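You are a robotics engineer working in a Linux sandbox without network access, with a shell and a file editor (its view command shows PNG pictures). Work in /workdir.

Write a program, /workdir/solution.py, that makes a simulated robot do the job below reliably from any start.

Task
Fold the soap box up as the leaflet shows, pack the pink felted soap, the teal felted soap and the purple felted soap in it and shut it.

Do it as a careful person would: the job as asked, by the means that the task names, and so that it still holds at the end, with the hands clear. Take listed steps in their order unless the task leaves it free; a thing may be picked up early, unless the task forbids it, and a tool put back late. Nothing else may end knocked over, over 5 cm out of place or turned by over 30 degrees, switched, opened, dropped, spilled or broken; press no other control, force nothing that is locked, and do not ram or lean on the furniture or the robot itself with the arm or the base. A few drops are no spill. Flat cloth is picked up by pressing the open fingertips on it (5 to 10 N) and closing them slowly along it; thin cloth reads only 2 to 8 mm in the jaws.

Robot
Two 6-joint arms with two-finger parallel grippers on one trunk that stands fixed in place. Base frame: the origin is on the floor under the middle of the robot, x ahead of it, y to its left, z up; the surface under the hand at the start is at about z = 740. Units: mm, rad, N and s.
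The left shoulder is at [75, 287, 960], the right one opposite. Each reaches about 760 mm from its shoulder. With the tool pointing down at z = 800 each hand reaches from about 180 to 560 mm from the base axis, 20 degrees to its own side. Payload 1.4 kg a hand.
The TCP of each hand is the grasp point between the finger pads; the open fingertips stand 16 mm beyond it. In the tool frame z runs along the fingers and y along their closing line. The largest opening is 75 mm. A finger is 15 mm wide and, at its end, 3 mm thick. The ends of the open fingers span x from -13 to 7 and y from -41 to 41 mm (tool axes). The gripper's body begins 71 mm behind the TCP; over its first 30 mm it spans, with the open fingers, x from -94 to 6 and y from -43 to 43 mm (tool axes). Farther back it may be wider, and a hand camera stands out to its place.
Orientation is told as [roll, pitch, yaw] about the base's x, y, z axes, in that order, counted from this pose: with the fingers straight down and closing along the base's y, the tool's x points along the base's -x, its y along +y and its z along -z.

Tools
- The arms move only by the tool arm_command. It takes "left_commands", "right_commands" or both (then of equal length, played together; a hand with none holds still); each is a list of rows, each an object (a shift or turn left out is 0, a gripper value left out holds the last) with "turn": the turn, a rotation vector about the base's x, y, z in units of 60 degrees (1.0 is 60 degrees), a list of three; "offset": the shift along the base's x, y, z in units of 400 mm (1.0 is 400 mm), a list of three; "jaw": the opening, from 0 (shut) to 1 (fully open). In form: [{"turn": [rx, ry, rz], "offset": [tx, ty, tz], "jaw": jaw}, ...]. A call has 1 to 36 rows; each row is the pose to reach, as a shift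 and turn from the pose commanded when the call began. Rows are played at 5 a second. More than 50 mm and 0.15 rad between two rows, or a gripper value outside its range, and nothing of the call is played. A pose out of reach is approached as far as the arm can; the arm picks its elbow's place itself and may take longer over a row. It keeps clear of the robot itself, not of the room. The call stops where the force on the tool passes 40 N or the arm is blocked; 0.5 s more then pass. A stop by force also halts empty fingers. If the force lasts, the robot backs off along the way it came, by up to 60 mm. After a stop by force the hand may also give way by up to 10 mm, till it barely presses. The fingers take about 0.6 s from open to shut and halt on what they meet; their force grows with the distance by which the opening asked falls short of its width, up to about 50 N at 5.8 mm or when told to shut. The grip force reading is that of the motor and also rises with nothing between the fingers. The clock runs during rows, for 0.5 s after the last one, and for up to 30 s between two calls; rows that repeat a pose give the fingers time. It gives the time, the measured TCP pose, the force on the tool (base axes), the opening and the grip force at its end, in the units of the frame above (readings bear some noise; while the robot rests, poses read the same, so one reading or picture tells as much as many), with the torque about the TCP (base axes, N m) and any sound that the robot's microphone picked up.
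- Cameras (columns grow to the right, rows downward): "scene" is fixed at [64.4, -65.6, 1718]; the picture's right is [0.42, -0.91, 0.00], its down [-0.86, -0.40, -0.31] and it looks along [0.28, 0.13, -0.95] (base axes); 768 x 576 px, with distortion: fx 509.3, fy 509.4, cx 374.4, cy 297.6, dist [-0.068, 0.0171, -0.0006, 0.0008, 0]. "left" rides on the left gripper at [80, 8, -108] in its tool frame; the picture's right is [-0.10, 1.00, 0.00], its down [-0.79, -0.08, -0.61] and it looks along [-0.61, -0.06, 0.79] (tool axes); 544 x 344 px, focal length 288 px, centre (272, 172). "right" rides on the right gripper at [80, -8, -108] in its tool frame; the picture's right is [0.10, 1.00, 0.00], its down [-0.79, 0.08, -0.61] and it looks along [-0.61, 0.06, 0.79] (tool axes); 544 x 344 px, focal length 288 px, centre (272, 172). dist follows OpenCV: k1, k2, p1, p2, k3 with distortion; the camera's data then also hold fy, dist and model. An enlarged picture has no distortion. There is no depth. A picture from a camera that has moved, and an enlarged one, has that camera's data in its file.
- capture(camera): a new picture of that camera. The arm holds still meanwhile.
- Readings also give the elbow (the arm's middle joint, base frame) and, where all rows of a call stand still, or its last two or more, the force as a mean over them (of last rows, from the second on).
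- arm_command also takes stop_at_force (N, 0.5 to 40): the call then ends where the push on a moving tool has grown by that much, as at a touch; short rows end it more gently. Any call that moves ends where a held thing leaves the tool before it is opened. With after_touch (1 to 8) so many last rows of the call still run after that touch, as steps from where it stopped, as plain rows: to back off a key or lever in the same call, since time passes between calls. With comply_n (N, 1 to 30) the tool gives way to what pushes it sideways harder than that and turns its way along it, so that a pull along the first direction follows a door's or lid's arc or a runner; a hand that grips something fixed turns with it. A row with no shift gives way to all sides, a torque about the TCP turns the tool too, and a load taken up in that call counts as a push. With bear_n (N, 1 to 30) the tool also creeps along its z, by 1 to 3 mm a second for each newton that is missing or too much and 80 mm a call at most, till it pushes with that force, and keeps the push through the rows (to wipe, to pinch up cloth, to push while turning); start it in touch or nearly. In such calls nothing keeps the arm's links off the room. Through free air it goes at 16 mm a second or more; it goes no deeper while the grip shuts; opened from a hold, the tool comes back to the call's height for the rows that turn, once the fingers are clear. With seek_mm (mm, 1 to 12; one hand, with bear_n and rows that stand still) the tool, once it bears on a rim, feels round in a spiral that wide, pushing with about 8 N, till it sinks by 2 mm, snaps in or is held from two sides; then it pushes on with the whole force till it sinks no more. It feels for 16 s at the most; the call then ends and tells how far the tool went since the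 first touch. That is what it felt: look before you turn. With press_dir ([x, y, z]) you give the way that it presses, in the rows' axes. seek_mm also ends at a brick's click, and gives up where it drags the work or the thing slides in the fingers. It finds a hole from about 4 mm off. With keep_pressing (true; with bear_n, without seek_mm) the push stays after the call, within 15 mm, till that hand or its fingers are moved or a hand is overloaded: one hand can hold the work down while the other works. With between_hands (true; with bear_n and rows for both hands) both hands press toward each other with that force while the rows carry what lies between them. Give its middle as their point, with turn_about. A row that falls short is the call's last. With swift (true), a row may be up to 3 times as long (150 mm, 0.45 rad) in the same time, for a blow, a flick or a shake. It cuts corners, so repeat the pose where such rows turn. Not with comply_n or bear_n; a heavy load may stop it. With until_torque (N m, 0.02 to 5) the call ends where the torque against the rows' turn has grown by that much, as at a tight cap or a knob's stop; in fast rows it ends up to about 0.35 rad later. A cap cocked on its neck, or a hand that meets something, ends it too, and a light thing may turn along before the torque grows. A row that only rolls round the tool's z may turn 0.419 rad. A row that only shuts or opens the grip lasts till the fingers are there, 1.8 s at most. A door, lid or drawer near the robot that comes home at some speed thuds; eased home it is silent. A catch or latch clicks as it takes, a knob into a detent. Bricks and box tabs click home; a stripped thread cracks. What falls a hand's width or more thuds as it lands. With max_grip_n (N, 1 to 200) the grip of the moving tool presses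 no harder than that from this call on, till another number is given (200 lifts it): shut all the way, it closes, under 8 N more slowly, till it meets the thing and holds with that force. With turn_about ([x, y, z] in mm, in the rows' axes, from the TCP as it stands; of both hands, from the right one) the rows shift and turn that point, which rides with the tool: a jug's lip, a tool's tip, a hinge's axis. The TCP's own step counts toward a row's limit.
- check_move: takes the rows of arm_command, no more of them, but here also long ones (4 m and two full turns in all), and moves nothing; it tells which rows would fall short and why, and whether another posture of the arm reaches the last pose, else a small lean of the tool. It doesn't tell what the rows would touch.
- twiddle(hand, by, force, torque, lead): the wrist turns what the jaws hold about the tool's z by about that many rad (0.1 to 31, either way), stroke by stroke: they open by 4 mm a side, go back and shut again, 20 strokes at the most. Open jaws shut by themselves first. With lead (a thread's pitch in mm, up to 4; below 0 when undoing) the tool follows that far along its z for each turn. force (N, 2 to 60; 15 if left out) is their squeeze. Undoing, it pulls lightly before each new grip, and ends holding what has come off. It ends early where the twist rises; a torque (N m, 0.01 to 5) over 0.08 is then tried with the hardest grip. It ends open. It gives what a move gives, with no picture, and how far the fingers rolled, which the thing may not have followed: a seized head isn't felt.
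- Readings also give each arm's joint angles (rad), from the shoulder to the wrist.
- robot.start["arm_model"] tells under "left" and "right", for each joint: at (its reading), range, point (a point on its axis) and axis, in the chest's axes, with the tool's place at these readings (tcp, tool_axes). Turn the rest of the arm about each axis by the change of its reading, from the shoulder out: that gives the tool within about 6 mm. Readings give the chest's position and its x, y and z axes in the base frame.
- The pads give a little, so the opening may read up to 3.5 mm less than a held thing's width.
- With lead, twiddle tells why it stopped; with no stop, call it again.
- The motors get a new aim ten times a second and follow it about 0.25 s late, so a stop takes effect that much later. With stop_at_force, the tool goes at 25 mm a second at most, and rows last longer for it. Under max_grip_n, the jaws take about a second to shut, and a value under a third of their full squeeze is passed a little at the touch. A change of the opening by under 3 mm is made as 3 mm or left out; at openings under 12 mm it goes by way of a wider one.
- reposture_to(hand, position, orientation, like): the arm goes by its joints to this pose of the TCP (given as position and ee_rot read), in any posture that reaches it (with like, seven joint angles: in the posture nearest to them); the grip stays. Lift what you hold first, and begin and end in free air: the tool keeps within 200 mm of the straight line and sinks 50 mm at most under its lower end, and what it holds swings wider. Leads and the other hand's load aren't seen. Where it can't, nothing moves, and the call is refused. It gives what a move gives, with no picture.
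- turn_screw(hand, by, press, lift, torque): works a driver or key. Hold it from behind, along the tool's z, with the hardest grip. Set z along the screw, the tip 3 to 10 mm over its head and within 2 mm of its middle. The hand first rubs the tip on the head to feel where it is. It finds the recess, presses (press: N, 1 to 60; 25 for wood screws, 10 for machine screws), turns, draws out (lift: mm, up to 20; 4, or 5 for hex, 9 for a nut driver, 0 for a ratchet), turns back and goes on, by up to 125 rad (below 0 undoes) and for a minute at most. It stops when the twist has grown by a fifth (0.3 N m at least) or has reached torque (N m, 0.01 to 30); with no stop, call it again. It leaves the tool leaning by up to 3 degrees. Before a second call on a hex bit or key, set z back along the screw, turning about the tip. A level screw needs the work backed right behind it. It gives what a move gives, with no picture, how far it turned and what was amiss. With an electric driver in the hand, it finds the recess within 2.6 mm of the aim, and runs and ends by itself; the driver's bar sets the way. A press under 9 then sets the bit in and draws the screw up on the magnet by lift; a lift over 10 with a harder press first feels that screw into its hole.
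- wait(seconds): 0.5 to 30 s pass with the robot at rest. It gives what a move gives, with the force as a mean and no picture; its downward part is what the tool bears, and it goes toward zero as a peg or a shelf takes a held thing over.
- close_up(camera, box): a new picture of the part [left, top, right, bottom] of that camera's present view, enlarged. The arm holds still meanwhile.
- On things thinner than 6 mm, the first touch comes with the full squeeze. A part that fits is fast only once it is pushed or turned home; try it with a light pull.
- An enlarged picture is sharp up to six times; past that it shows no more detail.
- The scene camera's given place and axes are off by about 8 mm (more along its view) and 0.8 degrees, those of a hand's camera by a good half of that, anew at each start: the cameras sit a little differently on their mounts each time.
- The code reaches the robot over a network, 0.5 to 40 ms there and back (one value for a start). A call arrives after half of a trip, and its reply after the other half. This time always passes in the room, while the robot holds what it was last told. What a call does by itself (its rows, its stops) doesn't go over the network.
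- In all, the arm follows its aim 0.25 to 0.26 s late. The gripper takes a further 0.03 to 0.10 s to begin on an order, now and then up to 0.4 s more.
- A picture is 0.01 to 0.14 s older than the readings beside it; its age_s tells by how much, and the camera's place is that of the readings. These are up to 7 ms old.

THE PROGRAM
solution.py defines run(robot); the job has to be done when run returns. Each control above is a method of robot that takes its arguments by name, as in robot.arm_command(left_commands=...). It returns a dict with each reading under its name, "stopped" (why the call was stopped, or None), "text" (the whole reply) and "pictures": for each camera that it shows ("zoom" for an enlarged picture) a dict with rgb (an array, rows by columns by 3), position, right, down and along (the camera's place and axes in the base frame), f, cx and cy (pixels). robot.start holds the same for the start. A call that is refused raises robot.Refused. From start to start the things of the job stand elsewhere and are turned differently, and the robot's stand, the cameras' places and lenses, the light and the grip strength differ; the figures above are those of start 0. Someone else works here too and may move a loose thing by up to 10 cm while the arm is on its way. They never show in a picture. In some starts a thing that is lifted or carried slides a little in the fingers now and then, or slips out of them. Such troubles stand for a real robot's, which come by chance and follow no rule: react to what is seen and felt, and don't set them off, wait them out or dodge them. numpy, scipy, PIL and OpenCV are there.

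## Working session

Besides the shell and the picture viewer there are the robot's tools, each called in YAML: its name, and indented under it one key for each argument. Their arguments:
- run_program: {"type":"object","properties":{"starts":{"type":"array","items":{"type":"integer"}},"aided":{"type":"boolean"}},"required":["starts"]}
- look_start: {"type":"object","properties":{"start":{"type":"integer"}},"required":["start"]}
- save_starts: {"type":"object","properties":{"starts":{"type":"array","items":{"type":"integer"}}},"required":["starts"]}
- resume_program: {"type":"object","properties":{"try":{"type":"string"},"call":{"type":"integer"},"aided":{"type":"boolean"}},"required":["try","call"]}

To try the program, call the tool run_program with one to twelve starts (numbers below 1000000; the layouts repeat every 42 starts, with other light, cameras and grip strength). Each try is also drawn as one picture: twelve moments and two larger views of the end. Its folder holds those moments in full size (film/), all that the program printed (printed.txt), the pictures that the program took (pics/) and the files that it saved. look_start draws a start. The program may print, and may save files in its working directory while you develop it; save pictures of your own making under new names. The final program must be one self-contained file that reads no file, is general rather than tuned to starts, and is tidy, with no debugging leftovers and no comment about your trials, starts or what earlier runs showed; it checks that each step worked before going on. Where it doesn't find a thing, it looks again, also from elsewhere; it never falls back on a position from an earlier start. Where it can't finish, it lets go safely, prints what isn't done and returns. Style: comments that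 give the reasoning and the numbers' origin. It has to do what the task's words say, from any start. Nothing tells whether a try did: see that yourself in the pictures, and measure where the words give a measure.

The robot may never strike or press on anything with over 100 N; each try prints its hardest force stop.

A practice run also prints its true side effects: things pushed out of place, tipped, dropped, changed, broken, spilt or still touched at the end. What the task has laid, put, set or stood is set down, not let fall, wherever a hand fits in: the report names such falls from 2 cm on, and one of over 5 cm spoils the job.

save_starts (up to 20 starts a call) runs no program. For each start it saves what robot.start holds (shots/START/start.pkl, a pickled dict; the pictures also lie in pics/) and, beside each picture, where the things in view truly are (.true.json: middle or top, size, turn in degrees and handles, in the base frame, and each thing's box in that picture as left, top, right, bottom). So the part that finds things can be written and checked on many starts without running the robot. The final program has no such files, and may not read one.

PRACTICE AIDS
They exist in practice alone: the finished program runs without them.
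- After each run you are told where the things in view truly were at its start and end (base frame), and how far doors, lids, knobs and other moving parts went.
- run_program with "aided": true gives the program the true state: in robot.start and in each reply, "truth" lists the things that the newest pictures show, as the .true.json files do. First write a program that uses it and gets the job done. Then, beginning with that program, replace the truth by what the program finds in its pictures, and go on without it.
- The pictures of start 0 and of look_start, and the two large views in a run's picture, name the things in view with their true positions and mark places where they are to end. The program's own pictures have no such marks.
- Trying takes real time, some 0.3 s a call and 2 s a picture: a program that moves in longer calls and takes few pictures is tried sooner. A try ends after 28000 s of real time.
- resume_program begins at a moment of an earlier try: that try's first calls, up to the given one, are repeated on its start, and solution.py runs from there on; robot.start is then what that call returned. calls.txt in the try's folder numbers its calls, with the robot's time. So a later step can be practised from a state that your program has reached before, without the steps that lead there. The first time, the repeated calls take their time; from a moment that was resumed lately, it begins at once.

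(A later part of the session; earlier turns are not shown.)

```bash
cd /workdir && ls && cat src/a_geom.py
```

```text
__pycache__
build.py
card.py
core.py
dev.py
e1.py
e10.py
e11.py
e12.py
e13.py
e2.py
e3.py
e4.py
e5.py
e6.py
e7.py
e8.py
e9.py
fit0.py
fit1.py
fit2.py
k0.py
k1.py
k2.py
k3.py
k4.py
kin.py
last.sh
lay.py
lib0.py
lib1.py
mont.py
p1.py
pics
runs
shots
solution.py
src
start0
t1.py
t2.py
t3.py
t4.py
tmp
util.py
v1.py
import itertools

import cv2
import numpy as np
from scipy.ndimage import gaussian_filter, map_coordinates
from scipy.optimize import least_squares
from scipy.spatial.transform import Rotation

HANDS = ("left", "right")
TABLE = 740.0
EX, EY, EZ = np.eye(3)


class GiveUp(Exception):
    """A step has failed and cannot be repaired."""


def vec(*x):
    return np.array(x, float)


def unit(x):
    return np.asarray(x, float) / np.linalg.norm(x)


def sin(deg):
    return np.sin(np.radians(deg))


def cos(deg):
    return np.cos(np.radians(deg))


def rot(rotvec):
    return cv2.Rodrigues(np.asarray(rotvec, float))[0]


def turn(axis, deg):
    return rot(np.asarray(axis, float) * np.radians(deg))


def rotvec(R):
    return Rotation.from_matrix(R).as_rotvec()


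def aim(along, closing):
    """Tool axes for fingers that point `along` and close as near to `closing` as that allows."""
    z = unit(along)
    y = unit(closing - z * (z @ closing))
    return np.c_[np.cross(y, z), y, z]


# ---------------------------------------------------------------- the arms
# Link lengths and ranges are those of robot.start["arm_model"], without its locked third joint.

SIDE = {"left": -1, "right": 1}
DOWN = np.diag([-1.0, 1, -1])
Q_MIN = vec(-2.583, -1.536, 0.035, -1.536, 0.035, -2.059)
Q_MAX = vec(3.019, 2.059, 3.054, 1.536, 3.107, 2.059)
Q_SQUARE = vec(0, 0, np.pi / 2, np.pi / 2, np.pi / 2, 0)
WRIST_TO_TCP = vec(44, 0, 166.3)


def shoulder(hand):
    return vec(60, -300 * SIDE[hand], 960)


def links(hand, q):
    """Place and axes of the six links; the last is the tool."""
    s, d = SIDE[hand], q - Q_SQUARE
    R1 = rot(EZ * s * d[0])
    R2 = R1 @ rot(EY * d[1])
    R3 = R2 @ rot(EY * d[2])
    R4 = R3 @ rot(EY * d[3])
    R5 = R4 @ rot(-EX * s * d[4])
    R6 = R5 @ rot(-EZ * s * d[5]) @ DOWN
    p1 = shoulder(hand)
    p2 = p1 + R1 @ [20, 0, 0]
    p3 = p2 + R2 @ [0, 0, 264]
    p4 = p3 + R3 @ [245, 0, 60]
    p5 = p4 + R4 @ [0, 0, -74]
    return [(p1, R1), (p2, R2), (p3, R3), (p4, R4), (p5, R5), (p5 + R6 @ WRIST_TO_TCP, R6)]


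def forward(hand, q):
    return links(hand, q)[5]


def inverse(hand, p, R):
    """Joint angles (elbow up) for a tool pose, or None beyond the arm's length."""
    s = SIDE[hand]
    w = p - R @ WRIST_TO_TCP - shoulder(hand)
    swing = np.arctan2(w[1], w[0])
    Q = rot(-EZ * swing) @ R @ DOWN
    pitch = np.arctan2(Q[0, 2], Q[2, 2])
    x = np.hypot(w[0], w[1]) - 20 + 74 * np.sin(pitch)
    z = w[2] + 74 * np.cos(pitch)
    k = (264 ** 2 + x * x + z * z - 245 ** 2 - 60 ** 2) / (2 * 264 * np.hypot(x, z))
    if abs(k) > 1:
        return None
    upper = np.arctan2(x, z) - np.arccos(k)
    fore = np.arctan2(x - 264 * np.sin(upper), z - 264 * np.cos(upper)) - np.arctan2(245, 60)
    lean, roll = np.arcsin(np.clip(-Q[1, 2], -1, 1)), np.arctan2(Q[1, 0], Q[1, 1])
    return Q_SQUARE + [s * swing, upper, fore - upper, pitch - fore, -s * lean, -s * roll]


def joint_room(q):
    """Radians to the nearest end of a joint's range."""
    return -1.0 if q is None else min((q - Q_MIN).min(), (Q_MAX - q).min())


def jacobian(hand, q, point):
    """Motion (mm, rad) of a point that rides with the tool, for each radian of each joint."""
    L, s = links(hand, q), SIDE[hand]
    axes = np.array([s * L[0][1][:, 2], L[1][1][:, 1], L[2][1][:, 1], L[3][1][:, 1],
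                     -s * L[4][1][:, 0], -s * L[4][1][:, 2]])
    pivots = np.array([L[i][0] for i in (0, 1, 2, 3, 4, 4)])
    return np.c_[np.cross(axes, point - pivots), axes].T


# ---------------------------------------------------------------- the blank
# Box frame: origin under the middle of the base, u (x) to the far side wall, v (y) to the lid.
# The outline was measured in enlarged pictures of the flat blank.

CARD = 2.7
HALF = 86.5
WALL = 47.0


def mirrored(outline):
    return [(-u, v) for u, v in outline[::-1]]


def symmetric(half):
    return half + mirrored(half)


# name: parent, a point on the crease, the crease's axis (folding up is positive), outline
PANELS = {
    "base": (None, None, None, symmetric([(HALF, -HALF), (HALF, HALF)])),
    "front": ("base", (0, -HALF), (-1, 0), symmetric([(88, -133.5), (88, -HALF)])),
    "top": ("front", (0, -133.5), (-1, 0), symmetric([(84, -140.5), (84, -133.5)])),
    "inner": ("top", (0, -140.5), (-1, 0),
              symmetric([(31, -185), (32, -188), (63, -188), (64, -185), (80.6, -185), (83.8, -140.5)])),
    "back": ("base", (0, HALF), (1, 0), symmetric([(86, HALF), (86, 133.5)])),
    "lid": ("back", (0, 133.5), (1, 0), symmetric([(82, 133.5), (82, 295.5), (76.5, 297)])),
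    "flap": ("lid", (0, 297), (1, 0), symmetric([(76.5, 297), (65.5, 334)])),
}
for _name, _s in (("far", 1), ("near", -1)):
    _own = (lambda outline: outline) if _s > 0 else mirrored
    PANELS[_name] = ("base", (HALF * _s, 0), (0, -_s),
                     _own([(HALF, -83.2), (133.4, -83.2), (133.4, 83.2), (HALF, 83.2)]))
    PANELS[_name + " front ear"] = (_name, (0, -83.2), (-1, 0), _own(
        [(89.3, -83.2), (89.3, -142.9), (121.4, -142.9), (131.4, -122.5), (131.4, -83.2)]))
    PANELS[_name + " back ear"] = (_name, (0, 83.2), (1, 0), _own(
        [(89.3, 83.2), (131.4, 83.2), (131.4, 117.5), (121, 137.1), (89.3, 137.1)]))
    PANELS[_name + " wing"] = ("lid", (82 * _s, 0), (0, -_s), _own(
        [(82, 138.4), (90.5, 140.4), (99, 146.3), (106.2, 154.6), (112.9, 166), (120.7, 182),
         (120.7, 273.3), (82, 288.5)]))
SLOTS = [[(29, -81.7), (29, -77.7), (66, -77.7), (66, -81.7)]]
SLOTS.append(mirrored(SLOTS[0]))
NAMES = list(PANELS)


def lineage(name):
    """The creases between the base and a panel."""
    return [] if name == "base" else lineage(PANELS[name][0]) + [name]


def inside(outline, x):
    """Which of the points x lie in the polygon."""
    a = np.asarray(outline, float)
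    b = np.roll(a, -1, 0)
    u, v = x[:, :1], x[:, 1:2]
    rise = np.where(b[:, 1] == a[:, 1], 1e-9, b[:, 1] - a[:, 1])
    crossed = ((a[:, 1] > v) != (b[:, 1] > v)) & (u < a[:, 0] + (v - a[:, 1]) * (b[:, 0] - a[:, 0]) / rise)
    return crossed.sum(1) % 2 == 1


class Box:
    """Where the blank lies and how far each crease is folded (degrees)."""

    def __init__(self, xy, yaw, angles=None):
        self.xy, self.yaw = vec(*xy), float(yaw)
        self.angles = dict.fromkeys(NAMES[1:], 0.0) | (angles or {})

    def changed(self, angles=None):
        return Box(self.xy, self.yaw, self.angles | (angles or {}))

    @property
    def R(self):
        return turn(EZ, self.yaw)

    def world(self, x):
        return np.asarray(x, float) @ self.R.T + [*self.xy, TABLE]

    def local(self, x):
        return (np.asarray(x, float) - [*self.xy, TABLE]) @ self.R

    def placed(self):
        """For each panel, the turn and shift that take its flat coordinates into the base frame."""
        out = {"base": (self.R, vec(*self.xy, TABLE))}
        for name in NAMES[1:]:
            parent, point, axis, _ = PANELS[name]
            R, pivot = turn([*axis, 0], self.angles[name]), vec(*point, CARD / 2)
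            Rp, tp = out[parent]
            out[name] = Rp @ R, Rp @ (pivot - R @ pivot) + tp
        return out

    def point(self, name, u, v):
        """Box coordinates of the point of a panel that lay at u, v in the flat blank."""
        R, t = self.placed()[name]
        return self.local(R @ [u, v, CARD / 2] + t)
```

```bash
cd /workdir && cat src/b_see.py && cat src/c_move.py
```

```text
# ---------------------------------------------------------------- seeing the card

def edge_samples(step=3.0):
    """Points along the panels' borders: panel, place, outward normal and, on a crease, its name."""
    rows = []
    for name, outline in [(n, PANELS[n][3]) for n in NAMES] + [("base", s) for s in SLOTS]:
        corners = np.array(outline, float)
        for a, b in zip(corners, np.roll(corners, -1, 0)):
            length = np.linalg.norm(b - a)
            along = (b - a) / length
            normal = vec(along[1], -along[0])
            for s in np.arange(2, length - 1.9, step):
                x = a + along * s
                met = [n for n in NAMES if outline not in SLOTS and inside(PANELS[n][3], (x + normal * 0.4)[None])[0]]
                crease = 0 if not met else NAMES.index(name if PANELS[name][0] == met[0] else met[0])
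                rows.append([NAMES.index(name), *x, *normal, crease])
    rows = np.array(rows)
    return rows[:, 0].astype(int), rows[:, 1:3], rows[:, 3:5], rows[:, 5].astype(int)


EDGE_PANEL, EDGE_AT, EDGE_OUT, EDGE_CREASE = edge_samples()
MOVES_WITH = {n: np.array([n in lineage(m) for m in NAMES]) for n in NAMES[1:]}


# The unknowns: the box's x, y and yaw; for each arm six joint offsets and its camera's shift and
# turn on the mount; the same shift and turn for the scene camera.
ERRORS = {"left": slice(3, 15), "right": slice(15, 27), "scene": slice(27, 33)}
UNKNOWNS = 33


class View:
    """A picture and its camera: "scene", or a hand's with the joint readings q."""

    def __init__(self, picture, camera, q=None):
        self.camera, self.q = camera, q
        self.rgb = np.asarray(picture["rgb"], np.float32)
        self.focal = vec(picture["f"], picture.get("fy", picture["f"]))
        self.centre = vec(picture["cx"], picture["cy"])
        self.dist = picture.get("dist")
        u, _, vt = np.linalg.svd(np.array([picture["right"], picture["down"], picture["along"]], float).T)
        self.p, self.R = vec(*picture["position"]), u @ vt
        p, R = (np.zeros(3), np.eye(3)) if q is None else forward(camera, q)
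        self.mount = R.T @ (self.p - p), R.T @ self.R
        smooth = gaussian_filter(self.rgb, (0.7, 0.7, 0))
        # Red less green is above zero on card and below on the table, in light and in shade.
        self.tan = smooth[..., 0] - smooth[..., 1]
        self.light = smooth[..., 0] + smooth[..., 1] + 8

    def correct(self, state, jitter=np.zeros(6)):
        """Puts the camera where the known errors have it; returns how it moves with each of them."""
        errors = state[ERRORS[self.camera]]
        p, R = (np.zeros(3), np.eye(3)) if self.q is None else forward(self.camera, self.q + errors[:6])
        self.p = p + R @ (self.mount[0] + errors[-6:-3]) + jitter[:3]
        self.R = rot(jitter[3:]) @ R @ rot(errors[-3:]) @ self.mount[1]
        on_mount = np.kron(np.eye(2), R)
        return on_mount if self.q is None else np.c_[jacobian(self.camera, self.q, self.p), on_mount]

    def project(self, x):
        c = (x - self.p) @ self.R
        n = c[..., :2] / np.maximum(c[..., 2:], 10)
        if self.dist is not None:
            k1, k2, p1, p2, k3 = self.dist
            a, b = n[..., 0], n[..., 1]
            r = np.minimum(a * a + b * b, 1.5)
            gain = 1 + k1 * r + k2 * r * r + k3 * r ** 3
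            n = np.stack([a * gain + 2 * p1 * a * b + p2 * (r + 2 * a * a),
                          b * gain + p1 * (r + 2 * b * b) + 2 * p2 * a * b], -1)
        return self.centre + self.focal * n

    def sample(self, image, px):
        return map_coordinates(image, [px[..., 1], px[..., 0]], order=1, cval=np.nan)


def visible_edges(box, view, only=None):
    """The card's contour in a view: panel, place, pixel, outward normal and whether card lies behind."""
    placed = box.placed()
    eye = view.p
    R = np.array([placed[n][0] for n in NAMES])[EDGE_PANEL]
    t = np.array([placed[n][1] for n in NAMES])[EDGE_PANEL]
    face = R[:, :, 2]
    x = np.einsum("nij,nj->ni", R[:, :, :2], EDGE_AT) + face * CARD / 2 + t
    out = np.einsum("nij,nj->ni", R[:, :, :2], EDGE_OUT)
    # A crease only makes a contour once it is well folded.
    fold = vec(90, *(box.angles[n] for n in NAMES[1:]))[EDGE_CREASE]
    keep = (fold > 40) & (True if only is None else only[EDGE_PANEL])
    panel, x, out, face, cut = EDGE_PANEL[keep], x[keep], out[keep], face[keep], EDGE_CREASE[keep] == 0
    # Of the two corners of a cut, the contour is the one that stands out as seen from the camera.
    facing = np.sign(((eye - x) * face).sum(1))
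    open_cut = ((eye - x) * out).sum(1) > 0
    x = x + face * (facing * np.where(open_cut, -0.6, 1) * CARD / 2)[:, None]
    px = view.project(x)
    along = np.cross(face, out)
    tangent = view.project(x + along) - px
    normal = tangent[:, ::-1] * [1, -1] / (np.linalg.norm(tangent, axis=1)[:, None] + 1e-9)
    outward = ((view.project(x + out) - px) * normal).sum(1)
    normal *= np.sign(outward)[:, None]
    # Follow the ray just outside the contour: card before it hides it, card behind it backs it.
    aside = np.cross(along, x - eye)
    aside *= (np.sign((aside * out).sum(1)) / np.linalg.norm(aside, axis=1))[:, None]
    ray = x + aside * np.where(cut, 1.2, 2.5)[:, None] - eye
    reach = np.linalg.norm(ray, axis=1)
    hidden, backed = np.zeros((2, len(x)), bool)
    for i, name in enumerate(NAMES):
        Rn, tn = placed[name]
        e, d = (eye - tn) @ Rn, ray @ Rn
        s = (CARD / 2 - e[2]) / (d[:, 2] + 1e-9)
        hit = e[:2] + d[:, :2] * s[:, None]
        met = inside(PANELS[name][3], hit) & (s > 0) & (panel != i)
        if name == "base":
            met &= ~inside(SLOTS[0], hit) & ~inside(SLOTS[1], hit)
        hidden |= met & ((s - 1) * reach < 4)
        backed |= met
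    h, w = view.tan.shape
    ok = ~hidden & (px > 3).all(1) & (px < [w - 4, h - 4]).all(1) & ((x - eye) @ view.R[:, 2] > 40)
    return panel[ok], x[ok], px[ok], normal[ok], backed[ok]


def edge_strength(view, px, normal, backed, reach):
    """How much like the card's contour the picture is, in half pixels along each normal (0 to 1)."""
    offsets = np.arange(-reach - 2, reach + 2.01, 0.5)
    line = px[:, None] + normal[:, None] * offsets[:, None]
    tan, light = view.sample(view.tan, line), view.sample(view.light, line)
    hue = tan / light
    own, other = hue[:, :-8], hue[:, 8:]
    on_table = (tan[:, 2:-6] - tan[:, 6:-2]) / light[:, :-8] / 0.10 * (own > 0.03) * (other < -0.025)
    on_card = abs(np.log(light[:, 2:-6] / light[:, 6:-2])) / 0.25 * (own > 0.04) * (other > 0.04)
    return offsets[4:-4], np.nan_to_num(np.where(backed[:, None], on_card, on_table))


def match_edges(box, view, reach):
    """Contour points and how far outward (px) the picture has them."""
    panel, x, px, normal, backed = visible_edges(box, view)
    offsets, strength = edge_strength(view, px, normal, backed, reach)
    rows = np.arange(len(px))
    k = (strength * (1 - 0.4 * abs(offsets) / reach))[:, 1:-1].argmax(1) + 1
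    a, b, c = strength[rows, k - 1], strength[rows, k], strength[rows, k + 1]
    shift = offsets[k] + 0.5 * np.clip((a - c) / (2 * np.minimum(a - 2 * b + c, -1e-6)), -1, 1)
    ok = b > 0.3
    return panel[ok], x[ok], px[ok], normal[ok], shift[ok], backed[ok]


def agreement(box, views, only=None, reach=1.5):
    """Number of contour points that the pictures bear out, and of those that should show."""
    found = total = 0
    for view in views:
        _, _, px, normal, backed = visible_edges(box, view, only)
        if len(px):
            strength = edge_strength(view, px, normal, backed, reach)[1].max(1)
            found += (np.minimum(strength / 0.6, 1) * np.where(backed, 0.6, 1)).sum()
            total += np.where(backed, 0.6, 1).sum()
    return found, total


def finger_tips(view):
    """Pixels of the two open fingertips: the tops of the dark shapes that rise into the picture."""
    tips = []
    for left, right in ((150, 255), (290, 395)):
        light = view.light[95:215, left:right]
        dark = (light < 0.55 * np.percentile(light, 85)) & (abs(view.tan[95:215, left:right]) < 0.07 * light + 3)
        count, labels = cv2.connectedComponents(cv2.morphologyEx(dark.astype(np.uint8), cv2.MORPH_OPEN, np.ones((3, 3))))
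        finger = labels == np.bincount(labels[-1], dark[-1], count)[1:].argmax() + 1 if count > 1 else dark
        rows, columns = np.nonzero(finger)
        if not len(rows):
            return None
        top = rows <= rows.min() + 2
        column = columns[top].mean()
        # The end is where the brightness is half way from the finger's to the background's.
        down = np.arange(rows.min() - 4, rows.min() + 4.01, 0.1) + 95
        profile = view.sample(view.light, np.c_[down * 0 + column + left, down])
        tips.append([column + left, down[np.argmax(profile < (profile[0] + profile[-1]) / 2)]])
    return np.array(tips)


class Belief:
    """A Kalman filter of the unknowns, and the creases' angles."""

    def __init__(self):
        arm = np.r_[np.radians([1, 1.5, 2, 2.5, 2, 2.5]), 4.5, 3.5, 4.5, np.radians([0.5] * 3)]
        self.state = np.zeros(UNKNOWNS)
        self.cov = np.diag(np.r_[10, 10, 0.05, arm, arm, [9] * 3, np.radians([0.9] * 3)] ** 2)
        self.angles = dict.fromkeys(NAMES[1:], 0.0)

    @property
    def box(self):
        return Box(self.state[:2], np.degrees(self.state[2]), self.angles)

    def put(self, box):
        self.state[:3], self.angles = [*box.xy, np.radians(box.yaw)], dict(box.angles)

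    def copy(self):
        other = Belief()
        other.state, other.cov, other.angles = self.state.copy(), self.cov.copy(), dict(self.angles)
        return other

    def loosen(self, mm, deg):
        """The box may have moved by about this much."""
        self.cov[:3, :3] += np.diag(vec(mm, mm, np.radians(deg)) ** 2)

    def offsets(self, hand):
        return self.state[ERRORS[hand]][:6]

    def learn_mount(self, view, tips):
        """The fingertips' pixels tell how the camera really sits on the hand."""
        part = np.arange(UNKNOWNS)[ERRORS[view.camera]][6:]

        def pixels(state):
            view.correct(state)
            p, R = forward(view.camera, view.q + state[ERRORS[view.camera]][:6])
            return view.project(vec([6, -39, 15.3], [6, 39, 15.3]) @ R.T + p).ravel()

        J = np.zeros((4, UNKNOWNS))
        start = self.state.copy()
        for _ in range(3):
            now = pixels(self.state)
            for i in part:
                J[:, i] = (pixels(self.state + np.eye(UNKNOWNS)[i] * 1e-3) - now) / 1e-3
            gain = self.cov @ J.T @ np.linalg.inv(J @ self.cov @ J.T + np.eye(4) * 0.5 ** 2)
            self.state = start + gain @ (tips.ravel() - now + J @ (self.state - start))
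        self.cov -= gain @ J @ self.cov

    def fitted(self, views, folds=None, reaches=(10, 6, 4, 3, 3), jitter=1.0):
        """The belief after fitting the card's contour in the views.

        `folds` tells for some creases by how many degrees they may be off. Each view may be off by
        a further `jitter` mm and 0.15 degrees as many times: the play that joint offsets leave.
        """
        folds = folds or {}
        first = UNKNOWNS + len(folds)
        size = first + 6 * len(views)
        prior = np.zeros((size, size))
        prior[:UNKNOWNS, :UNKNOWNS] = np.linalg.inv(self.cov)
        play = np.tile(np.repeat([jitter, np.radians(0.15) * jitter], 3), len(views))
        prior[UNKNOWNS:, UNKNOWNS:] = np.diag(np.r_[np.radians(list(folds.values())), play] ** -2)
        change, new = np.zeros(size), self.copy()
        for reach in reaches:
            box = new.box
            placed = box.placed()
            J, shifts, trust = [], [], []
            for i, view in enumerate(views):
                own = slice(first + 6 * i, first + 6 * i + 6)
                moves = view.correct(new.state, change[own])
                panel, x, px, normal, shift, backed = match_edges(box, view, reach)
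                g = np.stack([((view.project(x + e) - px) * normal).sum(1) for e in (EX, EY, EZ)], 1)
                rows = np.zeros((len(x), size))
                rows[:, :2], rows[:, 2] = g[:, :2], np.cross(x - placed["base"][1], g)[:, 2]
                for j, name in enumerate(folds):
                    R, t = placed[name]
                    pivot, axis = R @ [*PANELS[name][1], CARD / 2] + t, R @ [*PANELS[name][2], 0]
                    rows[:, UNKNOWNS + j] = np.cross(x - pivot, g) @ axis * MOVES_WITH[name][panel]
                rows[:, own] = -np.c_[g, np.cross(x - view.p, g)]
                rows[:, ERRORS[view.camera]] = rows[:, own] @ moves
                J.append(rows)
                shifts.append(shift)
                # Neighbouring points err together: each counts as good to 1.5 px, card on card to 3 px.
                trust.append(np.where(backed, 3.0, 1.5) ** -2)
            J, shifts, trust = np.vstack(J), np.concatenate(shifts), np.concatenate(trust)
            step = np.zeros(size)
            for scale in np.geomspace(reach, max(reach / 6, 1), 8):
                weight = trust / (1 + ((shifts - J @ step) / scale) ** 2) ** 2
                information = J.T @ (J * weight[:, None]) + prior
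                step = np.linalg.solve(information, J.T @ (weight * shifts) - prior @ change)
            change += step
            new.state = self.state + change[:UNKNOWNS]
            for name, angle in zip(folds, change[UNKNOWNS:first]):
                new.angles[name] = self.angles[name] + np.degrees(angle)
        for i, view in enumerate(views):
            view.correct(new.state, change[first + 6 * i:first + 6 * i + 6])
        new.cov = np.linalg.inv(information)[:UNKNOWNS, :UNKNOWNS]
        return new


# ---------------------------------------------------------------- moving

# N m per radian by which a joint falls short of its command, and the degrees that friction eats.
STIFFNESS = vec(76, 76, 76, 9, 9, 9)
FRICTION = np.radians([0.25, 0.6, 0.5, 0.3, 0.25, 0.25])
TIP = 16.0
PARKED = {h: inverse(h, vec(200, -480 * SIDE[h], 1000), turn(EZ, -60 * SIDE[h]) @ DOWN) for h in HANDS}


def beads(a, b, radius, count):
    return [[*(vec(*a) + (vec(*b) - a) * f), radius] for f in np.linspace(0, 1, count)]


def arm_spheres(hand, q, opening=75):
    """Spheres (x, y, z, radius) that fill an arm; the last eight are the fingers."""
    y = opening / 2
    tool = beads([-20, 0, -115], [80, -8 * SIDE[hand], -108], 10, 6)
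    tool += [[90, -8 * SIDE[hand], -120, 22], [-80, 0, -110, 20]]
    for x in (-12, -44, -78):
        tool += beads([x, -28, -82], [x, 28, -82], 21, 3) + beads([x, -y - 10, -62], [x, y + 10, -62], 19, 2)
    for k in (-1, 1):
        tool += [[-3, k * (y + 1), 8, 8], [-5, k * (y + 3), -10, 11], [-8, k * (y + 6), -32, 15],
                 [-32, k * (y + 6), -35, 16]]
    shapes = [beads([0, 0, 0], [0, 0, 264], 42, 6),
              beads([0, 0, 0], [50, 0, 60], 48, 2) + beads([60, 0, 60], [215, 0, 60], 36, 5),
              beads([0, 0, 0], [35, 0, 0], 44, 2) + beads([62, 0, -40], [80, 0, -76], 42, 2),
              beads([0, 0, 0], [0, 0, -60], 38, 3), tool]
    return np.vstack([np.c_[np.array(s)[:, :3] @ R.T + p, np.array(s)[:, 3]]
                      for s, (p, R) in zip(shapes, links(hand, q)[1:])])


def gap(a, b):
    """Least distance between two sets of spheres."""
    return (np.linalg.norm(a[:, None, :3] - b[None, :, :3], axis=2) - a[:, None, 3] - b[None, :, 3]).min()


def panel_grid(name):
    corners = np.array(PANELS[name][3], float)
    axes = [np.linspace(lo + 0.5, hi - 0.5, int((hi - lo) / 14) + 2) for lo, hi in zip(corners.min(0), corners.max(0))]
    grid = np.array(list(itertools.product(*axes)))
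    grid = np.vstack([grid[inside(corners, grid)], corners])
    return np.c_[grid, np.full(len(grid), CARD / 2)]


PANEL_GRIDS = {name: panel_grid(name) for name in NAMES}


def card_spheres(box, names=NAMES):
    """The raised parts of the card, as small spheres."""
    placed = box.placed()
    x = np.vstack([PANEL_GRIDS[n] @ placed[n][0].T + placed[n][1] for n in names] + [[0, 0, 2 * TABLE]])
    x = x[x[:, 2] > TABLE + 6]
    return np.c_[x, np.full(len(x), 2.0)]


class Pose:
    """The tool point `at` lies at x, with tool axes R, and pushes with `force`; all in the base frame."""

    def __init__(self, x, R, at=(0, 0, TIP), force=(0, 0, 0)):
        self.x, self.R, self.at, self.force = vec(*x), R, vec(*at), vec(*force)

    def shifted(self, by, force=(0, 0, 0)):
        return Pose(self.x + by, self.R, self.at, force)

    def toward(self, other, f):
        start = self.x + self.R @ (other.at - self.at)
        return Pose(start + (other.x - start) * f, rot(rotvec(other.R @ self.R.T) * f) @ self.R, other.at,
                    self.force + (other.force - self.force) * f)

    def joints(self, hand):
        return inverse(hand, self.x - self.R @ self.at, self.R)

    def command(self, hand):
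        """The joints are springs: aiming past the pose by torque over stiffness gives the force."""
        q = self.joints(hand)
        if q is None:
            raise GiveUp("a pose is out of reach")
        return q + jacobian(hand, q, self.x)[:3].T @ self.force / 1000 / STIFFNESS


class Rig:
    """The robot, moved in true places: the belief's joint offsets are taken out of every command."""

    def __init__(self, robot):
        self.robot, self.reading, self.belief = robot, robot.start, Belief()
        self.fixtures = np.array([[2000.0, 0, 0, 1]])
        self.jaw = {h: self.opening(h) for h in HANDS}
        self.sent, self.aimed, self.lead, self.goal = {}, {}, {}, {}
        self.resume()

    def resume(self):
        """After a stop both hands are commanded to where they are."""
        for h in HANDS:
            self.sent[h] = forward(h, self.read_joints(h))
            self.aimed[h], self.lead[h], self.goal[h] = self.joints(h), np.zeros(6), self.pose(h)

    def read_joints(self, hand):
        return np.array(self.reading[hand + "_joint angles"])[[0, 1, 3, 4, 5, 6]]

    def joints(self, hand):
        return self.read_joints(hand) + self.belief.offsets(hand)

    def pose(self, hand, at=(0, 0, TIP)):
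        p, R = forward(hand, self.joints(hand))
        return Pose(p + R @ at, R, at)

    def opening(self, hand):
        return self.reading[hand + "_gripper_width"]

    def look(self, camera):
        picture = self.robot.capture(camera=camera)["pictures"][camera]
        return View(picture, camera, None if camera == "scene" else self.read_joints(camera))

    def play(self, paths, jaws=None, **options):
        """Plays rows of true joint angles; False if a force stopped them."""
        poses = {}
        for h, path in paths.items():
            poses[h] = []
            for q in path:
                # A joint stays behind by its friction, so the command leads by that much.
                self.lead[h] = self.lead[h] + np.clip(2 * (q - self.aimed[h]), np.minimum(-FRICTION - self.lead[h], 0),
                                                      np.maximum(FRICTION - self.lead[h], 0))
                self.aimed[h] = q
                poses[h].append(forward(h, q + self.lead[h] - self.belief.offsets(h)))
        for i in range(0, max(map(len, poses.values())), 36):
            rows = {}
            for h, path in poses.items():
                p0, R0 = self.sent[h]
                rows[h + "_commands"] = [
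                    {"offset": ((p - p0) / 400).tolist(), "turn": (rotvec(R @ R0.T) / (np.pi / 3)).tolist()}
                    | ({"jaw": jaws[h][i + k] / 75} if jaws and h in jaws else {})
                    for k, (p, R) in enumerate(path[i:i + 36])]
                self.sent[h] = path[i:i + 36][-1]
            self.reading = self.robot.arm_command(**rows, **options)
            if self.reading["stopped"]:
                self.resume()
                return False
        return True

    def move(self, hand, *poses, speed=12, rate=4, jaw=None, **options):
        """Straight moves through the poses, at most `speed` mm and `rate` degrees a row."""
        path = []
        for pose in poses:
            start = self.goal[hand]
            (p0, R0), (p1, R1) = forward(hand, start.command(hand)), forward(hand, pose.command(hand))
            turned = np.degrees(np.linalg.norm(rotvec(R1 @ R0.T)))
            count = int(max(np.linalg.norm(p1 - p0) / speed, turned / rate)) + 1
            path += [start.toward(pose, (k + 1) / count).command(hand) for k in range(count)]
            self.goal[hand] = pose
        jaws = None
        if jaw is not None:
            jaws, self.jaw[hand] = {hand: np.linspace(self.jaw[hand], jaw, len(path) + 1)[1:]}, jaw
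        return self.play({hand: path}, jaws, **options)

    def grip(self, hand, opening, force=200, rows=4):
        self.jaw[hand] = opening
        self.play({hand: [self.aimed[hand]] * rows}, {hand: [opening] * rows}, max_grip_n=force)
        return self.opening(hand)

    def settle(self, hand, within=0.8):
        """In free air: adds to the command what the joints have fallen short by."""
        goal = self.goal[hand]
        for _ in range(4):
            if np.linalg.norm(self.pose(hand, goal.at).x - goal.x) < within:
                return
            short = self.aimed[hand] - self.joints(hand)
            self.lead[hand] = np.clip(self.lead[hand] + short, -3 * FRICTION, 3 * FRICTION)
            self.play({hand: [self.aimed[hand]]})

    def clearance(self, hand, q, obstacles, opening=75):
        """Distance of an arm from the table, the robot's trunk and the obstacles."""
        s = arm_spheres(hand, q, opening)
        low = s[13:][s[13:, 2] - s[13:, 3] < 900]
        trunk = (low[:, 0] - low[:, 3]).min() - 130 if len(low) else 100
        return min((s[:, 2] - s[:, 3]).min() - TABLE, trunk, gap(s, obstacles))

    def obstacles(self, hand, names=NAMES):
        other = HANDS[hand == "left"]
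        arm = arm_spheres(other, self.joints(other), self.opening(other)) + [0, 0, 0, 12]
        return np.vstack([self.fixtures, card_spheres(self.belief.box, names), arm])

    def travel(self, hand, target):
        """Goes by the joints to a pose or joint angles, round whatever is in the way."""
        start = self.joints(hand)
        end = target.joints(hand) if isinstance(target, Pose) else target
        if joint_room(end) < 0:
            raise GiveUp("a pose is out of reach")
        obstacles = self.obstacles(hand)
        opening = max(self.opening(hand), 30)
        ends = [self.clearance(hand, q, obstacles, opening) for q in (start, end)]

        def free(a, b):
            for q in np.linspace(a, b, int(abs(b - a).max() / 0.05) + 2)[1:-1]:
                # 20 mm of room, less only close to an end that has less.
                need = min(20, *(room - 3 + 50 * abs(q - e).max() for room, e in zip(ends, (start, end))))
                if self.clearance(hand, q, obstacles, opening) < need:
                    return False
            return True

        def raised(q, by):
            p, R = forward(hand, q)
            return inverse(hand, p + by, R)

        def routes():
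            yield []
            for height in (40, 90, 150):
                yield [raised(start, EZ * height), raised(end, EZ * height)]
            dice = np.random.default_rng(0)
            for k in range(300):
                up = [raised(q, EZ * dice.uniform(10, 120) - forward(hand, q)[1][:, 2] * dice.uniform(0, 60))
                      for q in (start, end)]
                middle = PARKED[hand] if k % 8 == 0 else (start + end) / 2 + dice.normal(0, 0.35, 6) - [0, 0.3, 0, 0, 0, 0]
                yield [up[0], middle, up[1]]

        for route in routes():
            stops = [start, *route, end]
            if min(map(joint_room, stops[1:])) >= 0 and all(map(free, stops, stops[1:])):
                break
        else:
            raise GiveUp("no free way for the " + hand + " arm")
        path = []
        for a, b in zip([self.aimed[hand], *route], stops[1:]):
            # Rows of 40 mm and 0.11 rad at the most, inside the controller's 50 mm and 0.15 rad.
            fine = [forward(hand, q) for q in np.linspace(a, b, 11)]
            longest = max(max(np.linalg.norm(p1 - p0) / 40, np.linalg.norm(rotvec(R1 @ R0.T)) / 0.11)
                          for (p0, R0), (p1, R1) in zip(fine, fine[1:]))
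            path += list(np.linspace(a, b, int(10 * longest) + 2)[1:])
        self.goal[hand] = target if isinstance(target, Pose) else Pose(*forward(hand, end), at=(0, 0, 0))
        if not self.play({hand: path + [end]}):
            raise GiveUp("the " + hand + " arm met something on its way")

    def begin(self):
        """Parks both arms by absolute moves, so that the commanded poses are known exactly."""
        for h in HANDS:
            p, R = forward(h, PARKED[h])
            self.reading = self.robot.reposture_to(
                hand=h, position=p.tolist(), orientation=Rotation.from_matrix(R @ DOWN).as_euler("xyz").tolist())
        self.resume()
        self.sent = {h: forward(h, PARKED[h]) for h in HANDS}
```

```bash
cd /workdir && cat dev.py && cat e12.py && cat e13.py && cat last.sh && cat mont.py && cat build.py
```

```text
from core import *
import core,pickle
np.set_printoptions(precision=1,suppress=True,linewidth=200)
from card import NAMES as _N
TN={'soap box '+v:k.replace('F',' front ear').replace('B',' back ear').replace('W',' wing') for k,v in _N.items()}
LOG=None
def log(*a):
    global LOG
    if LOG is None: LOG=open('log.txt','w')
    print(*[round(x,1) if isinstance(x,float) else x for x in a],file=LOG,flush=True)
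class Spy:
    """logs odd texts, counts calls, keeps truth"""
    def __init__(s,r,n=0): s._r=r;s.n=n;s.start=r.start;s.T={};s.Refused=r.Refused;s.note(r.start)
    def note(s,d):
        s.new={t['name']:t for t in d.get('truth',[])};s.T.update(s.new)
    def __getattr__(s,k):
        def f(**kw):
            d=getattr(s._r,k)(**kw);s.n+=1
            if k in('capture','close_up'): s.note(d)
            else:
                x=[l[:260] for l in d['text'].split('\n') if not l.startswith(('left_','right_','chest','t:','stops so far','left joints allow','right joints allow'))]
                if x and k=='arm_command': log('  TEXT',s.n,x)
            return d
        return f
def truth(rig,tag='',cam='scene'):
    if cam: v=rig.look(cam)
    T=rig.robot.new;b=T.get('soap box',{})
    a={TN[k]:t['now'] for k,t in T.items() if k in TN}
    log(rig.robot.n,tag,b.get('centre'),b.get('yaw'),b.get('tilt'),{k:x for k,x in a.items() if abs(x)>.9})
    return a
def keep(rig,name):
    d={k:v for k,v in rig.__dict__.items() if k!='robot'};d['reading']={k:v for k,v in rig.reading.items() if k!='pictures'}
    pickle.dump((d,rig.robot.n),open(name+'.pkl','wb'));log('KEEP',name,'call',rig.robot.n)
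def restore(robot,path):
    d,n=pickle.load(open('/workdir/runs/'+path+'.pkl','rb'));rig=Rig.__new__(Rig);rig.__dict__.update(d);rig.robot=Spy(robot,n);return rig
def overlay(box,view,name,s=2):
    im=cv2.resize(view.rgb.astype(np.uint8),None,fx=s,fy=s,interpolation=cv2.INTER_CUBIC)
    _,_,px,_,backed=visible_edges(box,view)
    for p,b in zip(px,backed): cv2.circle(im,tuple(int(round(x)) for x in (p+.5)*s-.5),1,(0,80,255) if b else (255,0,0),-1)
    cv2.imwrite(name+'.png',im[...,::-1])
def boot(robot):
    rig=Rig(Spy(robot));T=rig.robot.T['soap box'];rig.begin();rig.belief.put(Box(T['centre'][:2],T['yaw']))
    rig.fixtures=np.array([[T['centre'][0]+260,y,z,20] for y in range(-100,500,30) for z in range(750,1050,30)],float)
    return rig
def calibrate(rig,h,n=3):
    box=rig.belief.box;rng=np.random.default_rng(2);ob=rig.obstacles(h);C=[]
    for i in range(600):
        el=rng.uniform(0,40);az=rng.uniform(0,360);ro=rng.uniform(0,360)
        R=aim([sin(el)*cos(az),sin(el)*sin(az),-cos(el)],vec(cos(ro),sin(ro),0));a=R@[-.61,0,.79]
        if a[2]>-.75: continue
        P=Pose(box.world([0,0,0])-a*300,R,at=(80,0,-108));q=P.joints(h)
        if joint_room(q)>.15 and rig.clearance(h,q,ob)>40: C.append((q,P))
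    C.sort(key=lambda c:c[0][5]*SIDE[h]);C=[C[int(f*(len(C)-1))] for f in np.linspace(.03,.97,n)]
    for i,(q,P) in enumerate(C):
        rig.travel(h,P);log('err',np.degrees(rig.aimed[h]-rig.joints(h)).round(2).tolist(),np.degrees(rig.lead[h]).round(2).tolist());v=rig.look(h)
        if i==0: rig.belief.learn_mount(v,finger_tips(v))
        rig.belief=rig.belief.fitted([v],reaches=(24,16,10,6,4,3,3));log(h,np.round(agreement(rig.belief.box,[v])),np.degrees(rig.belief.offsets(h)),rig.belief.box.xy)
import sys;sys.path.insert(0,'/workdir')
from dev import *
def run(robot):
    rig=restore(robot,'020_start25/up1');h='left';s=1
    def P(u,z,t,at,F=(0,0,0),v=0):
        b=rig.belief.box
        return Pose(b.world([s*u,v,z]),b.R@turn(EY,s*t)@turn(EZ,-90)@DOWN,at,b.R@F)
    loc=lambda at:rig.belief.box.local(rig.pose(h,at).x)
    I=lambda w:(0,-s*w/2,TIP)
    rig.belief.put(Box([354,196],-8.5,rig.belief.angles))
    def see(tag,guess):
        rig.belief.angles['far']=guess
        rig.belief.loosen(5,1.5);v=rig.look(h);rig.belief=rig.belief.fitted([v],{'far':10},reaches=(20,14,10,6,4,3,3));overlay(rig.belief.box,v,tag)
        truth(rig,tag,None);log('   seen',rig.belief.box.xy,rig.belief.box.yaw,rig.belief.angles['far'],np.round(agreement(rig.belief.box,[v])))
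    rig.move(h,P(55,70,0,I(75)));see('o0',31)
    rig.move(h,P(76,12,6,I(60)),speed=8,jaw=60);rig.settle(h);log('low',loc(I(60)),loc(I(-60)))
    for w in(45,35,25,15,0):
        rig.move(h,P(85,max(3.5,3+w*.12),6,I(w),(0,0,-3)),jaw=w,speed=2,max_grip_n=200);w=rig.opening(h);log('w',w,rig.reading['left_gripper_force'],loc(I(w)),loc(I(-w)));truth(rig,'',h)
    keep(rig,'pinch')
    for t in(-15,-30,-42):
        rig.move(h,P(86.5,3,t,I(0),(0,0,-3)),rate=3);w=rig.opening(h);log(t,'w',w,rig.reading['left_gripper_force'],loc(I(w)));truth(rig,'',h)
    keep(rig,'over')
    rig.move(h,P(86.5,3,-5,I(0),(0,0,-1)),rate=3);truth(rig,'back',h)
    rig.grip(h,30);truth(rig,'open',h)
    rig.move(h,P(86.5,70,0,I(0)));rig.grip(h,75);see('o1',90);keep(rig,'up')
import sys;sys.path.insert(0,'/workdir')
from dev import *
def run(robot):
    rig=restore(robot,'021_start25/pinch');h='left';s=1
    def P(u,z,t,at,F=(0,0,0),v=0):
        b=rig.belief.box
        return Pose(b.world([s*u,v,z]),b.R@turn(EY,s*t)@turn(EZ,-90)@DOWN,at,b.R@F)
    I=lambda w:(0,-s*w/2,TIP)
    for t,wait,back in((-42,10,14),(-42,20,10),(-42,30,6),(-42,60,4),(-42,120,0),(-60,2,0),(-60,30,-3)):
        rig.grip(h,0)
        rig.move(h,P(86.5,6,t,I(0),(0,0,-2)),rate=4)
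        for k in range(0,wait,30): rig.robot.wait(seconds=min(30,wait-k))
        truth(rig,f'held {t} {wait}',h)
        rig.move(h,P(86.5,9,back,I(0)),rate=5);rig.grip(h,26,rows=4);truth(rig,'free',h)
        if wait==120: rig.robot.wait(seconds=30);truth(rig,'free 30s',h)
    keep(rig,'up')
#!/bin/bash
cd /workdir; d=$(ls -d runs/* | sort -t/ -k2 -n | tail -1); echo $d; cat $d/log.txt | cut -c1-${1:-230}; tail -15 $d/printed.txt | cut -c1-300
import sys,glob,os,numpy as np,cv2
from PIL import Image
# mont.py pattern [cols] [width] [run]
runs=sorted(glob.glob('/workdir/runs/*'),key=lambda d:int(os.path.basename(d).split('_')[0]))
d=runs[-1] if len(sys.argv)<5 else [r for r in runs if os.path.basename(r).startswith(sys.argv[4])][0]
f=[]
for p in sys.argv[1].split(','): f+=sorted(glob.glob(d+'/'+p))
cols=int(sys.argv[2]) if len(sys.argv)>2 else 3;w=int(sys.argv[3]) if len(sys.argv)>3 else 500
I=[]
for x in f:
    a=np.array(Image.open(x).convert('RGB'));a=cv2.resize(a,(w,int(w*a.shape[0]/a.shape[1])),interpolation=cv2.INTER_AREA)
    cv2.putText(a,os.path.basename(x)[:-4],(4,14),0,.5,(255,255,0),1);I.append(a)
h=max(a.shape[0] for a in I);I=[np.pad(a,((0,h-a.shape[0]),(0,0),(0,0))) for a in I]
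while len(I)%cols:I.append(I[0]*0)
Image.fromarray(np.vstack([np.hstack(I[i:i+cols]) for i in range(0,len(I),cols)])).save('/workdir/tmp/a.png');print(len(f))
import glob
src=''.join(open(f).read() for f in sorted(glob.glob('/workdir/src/[a-z]_*.py')))
open('/workdir/core.py','w').write(src)
```

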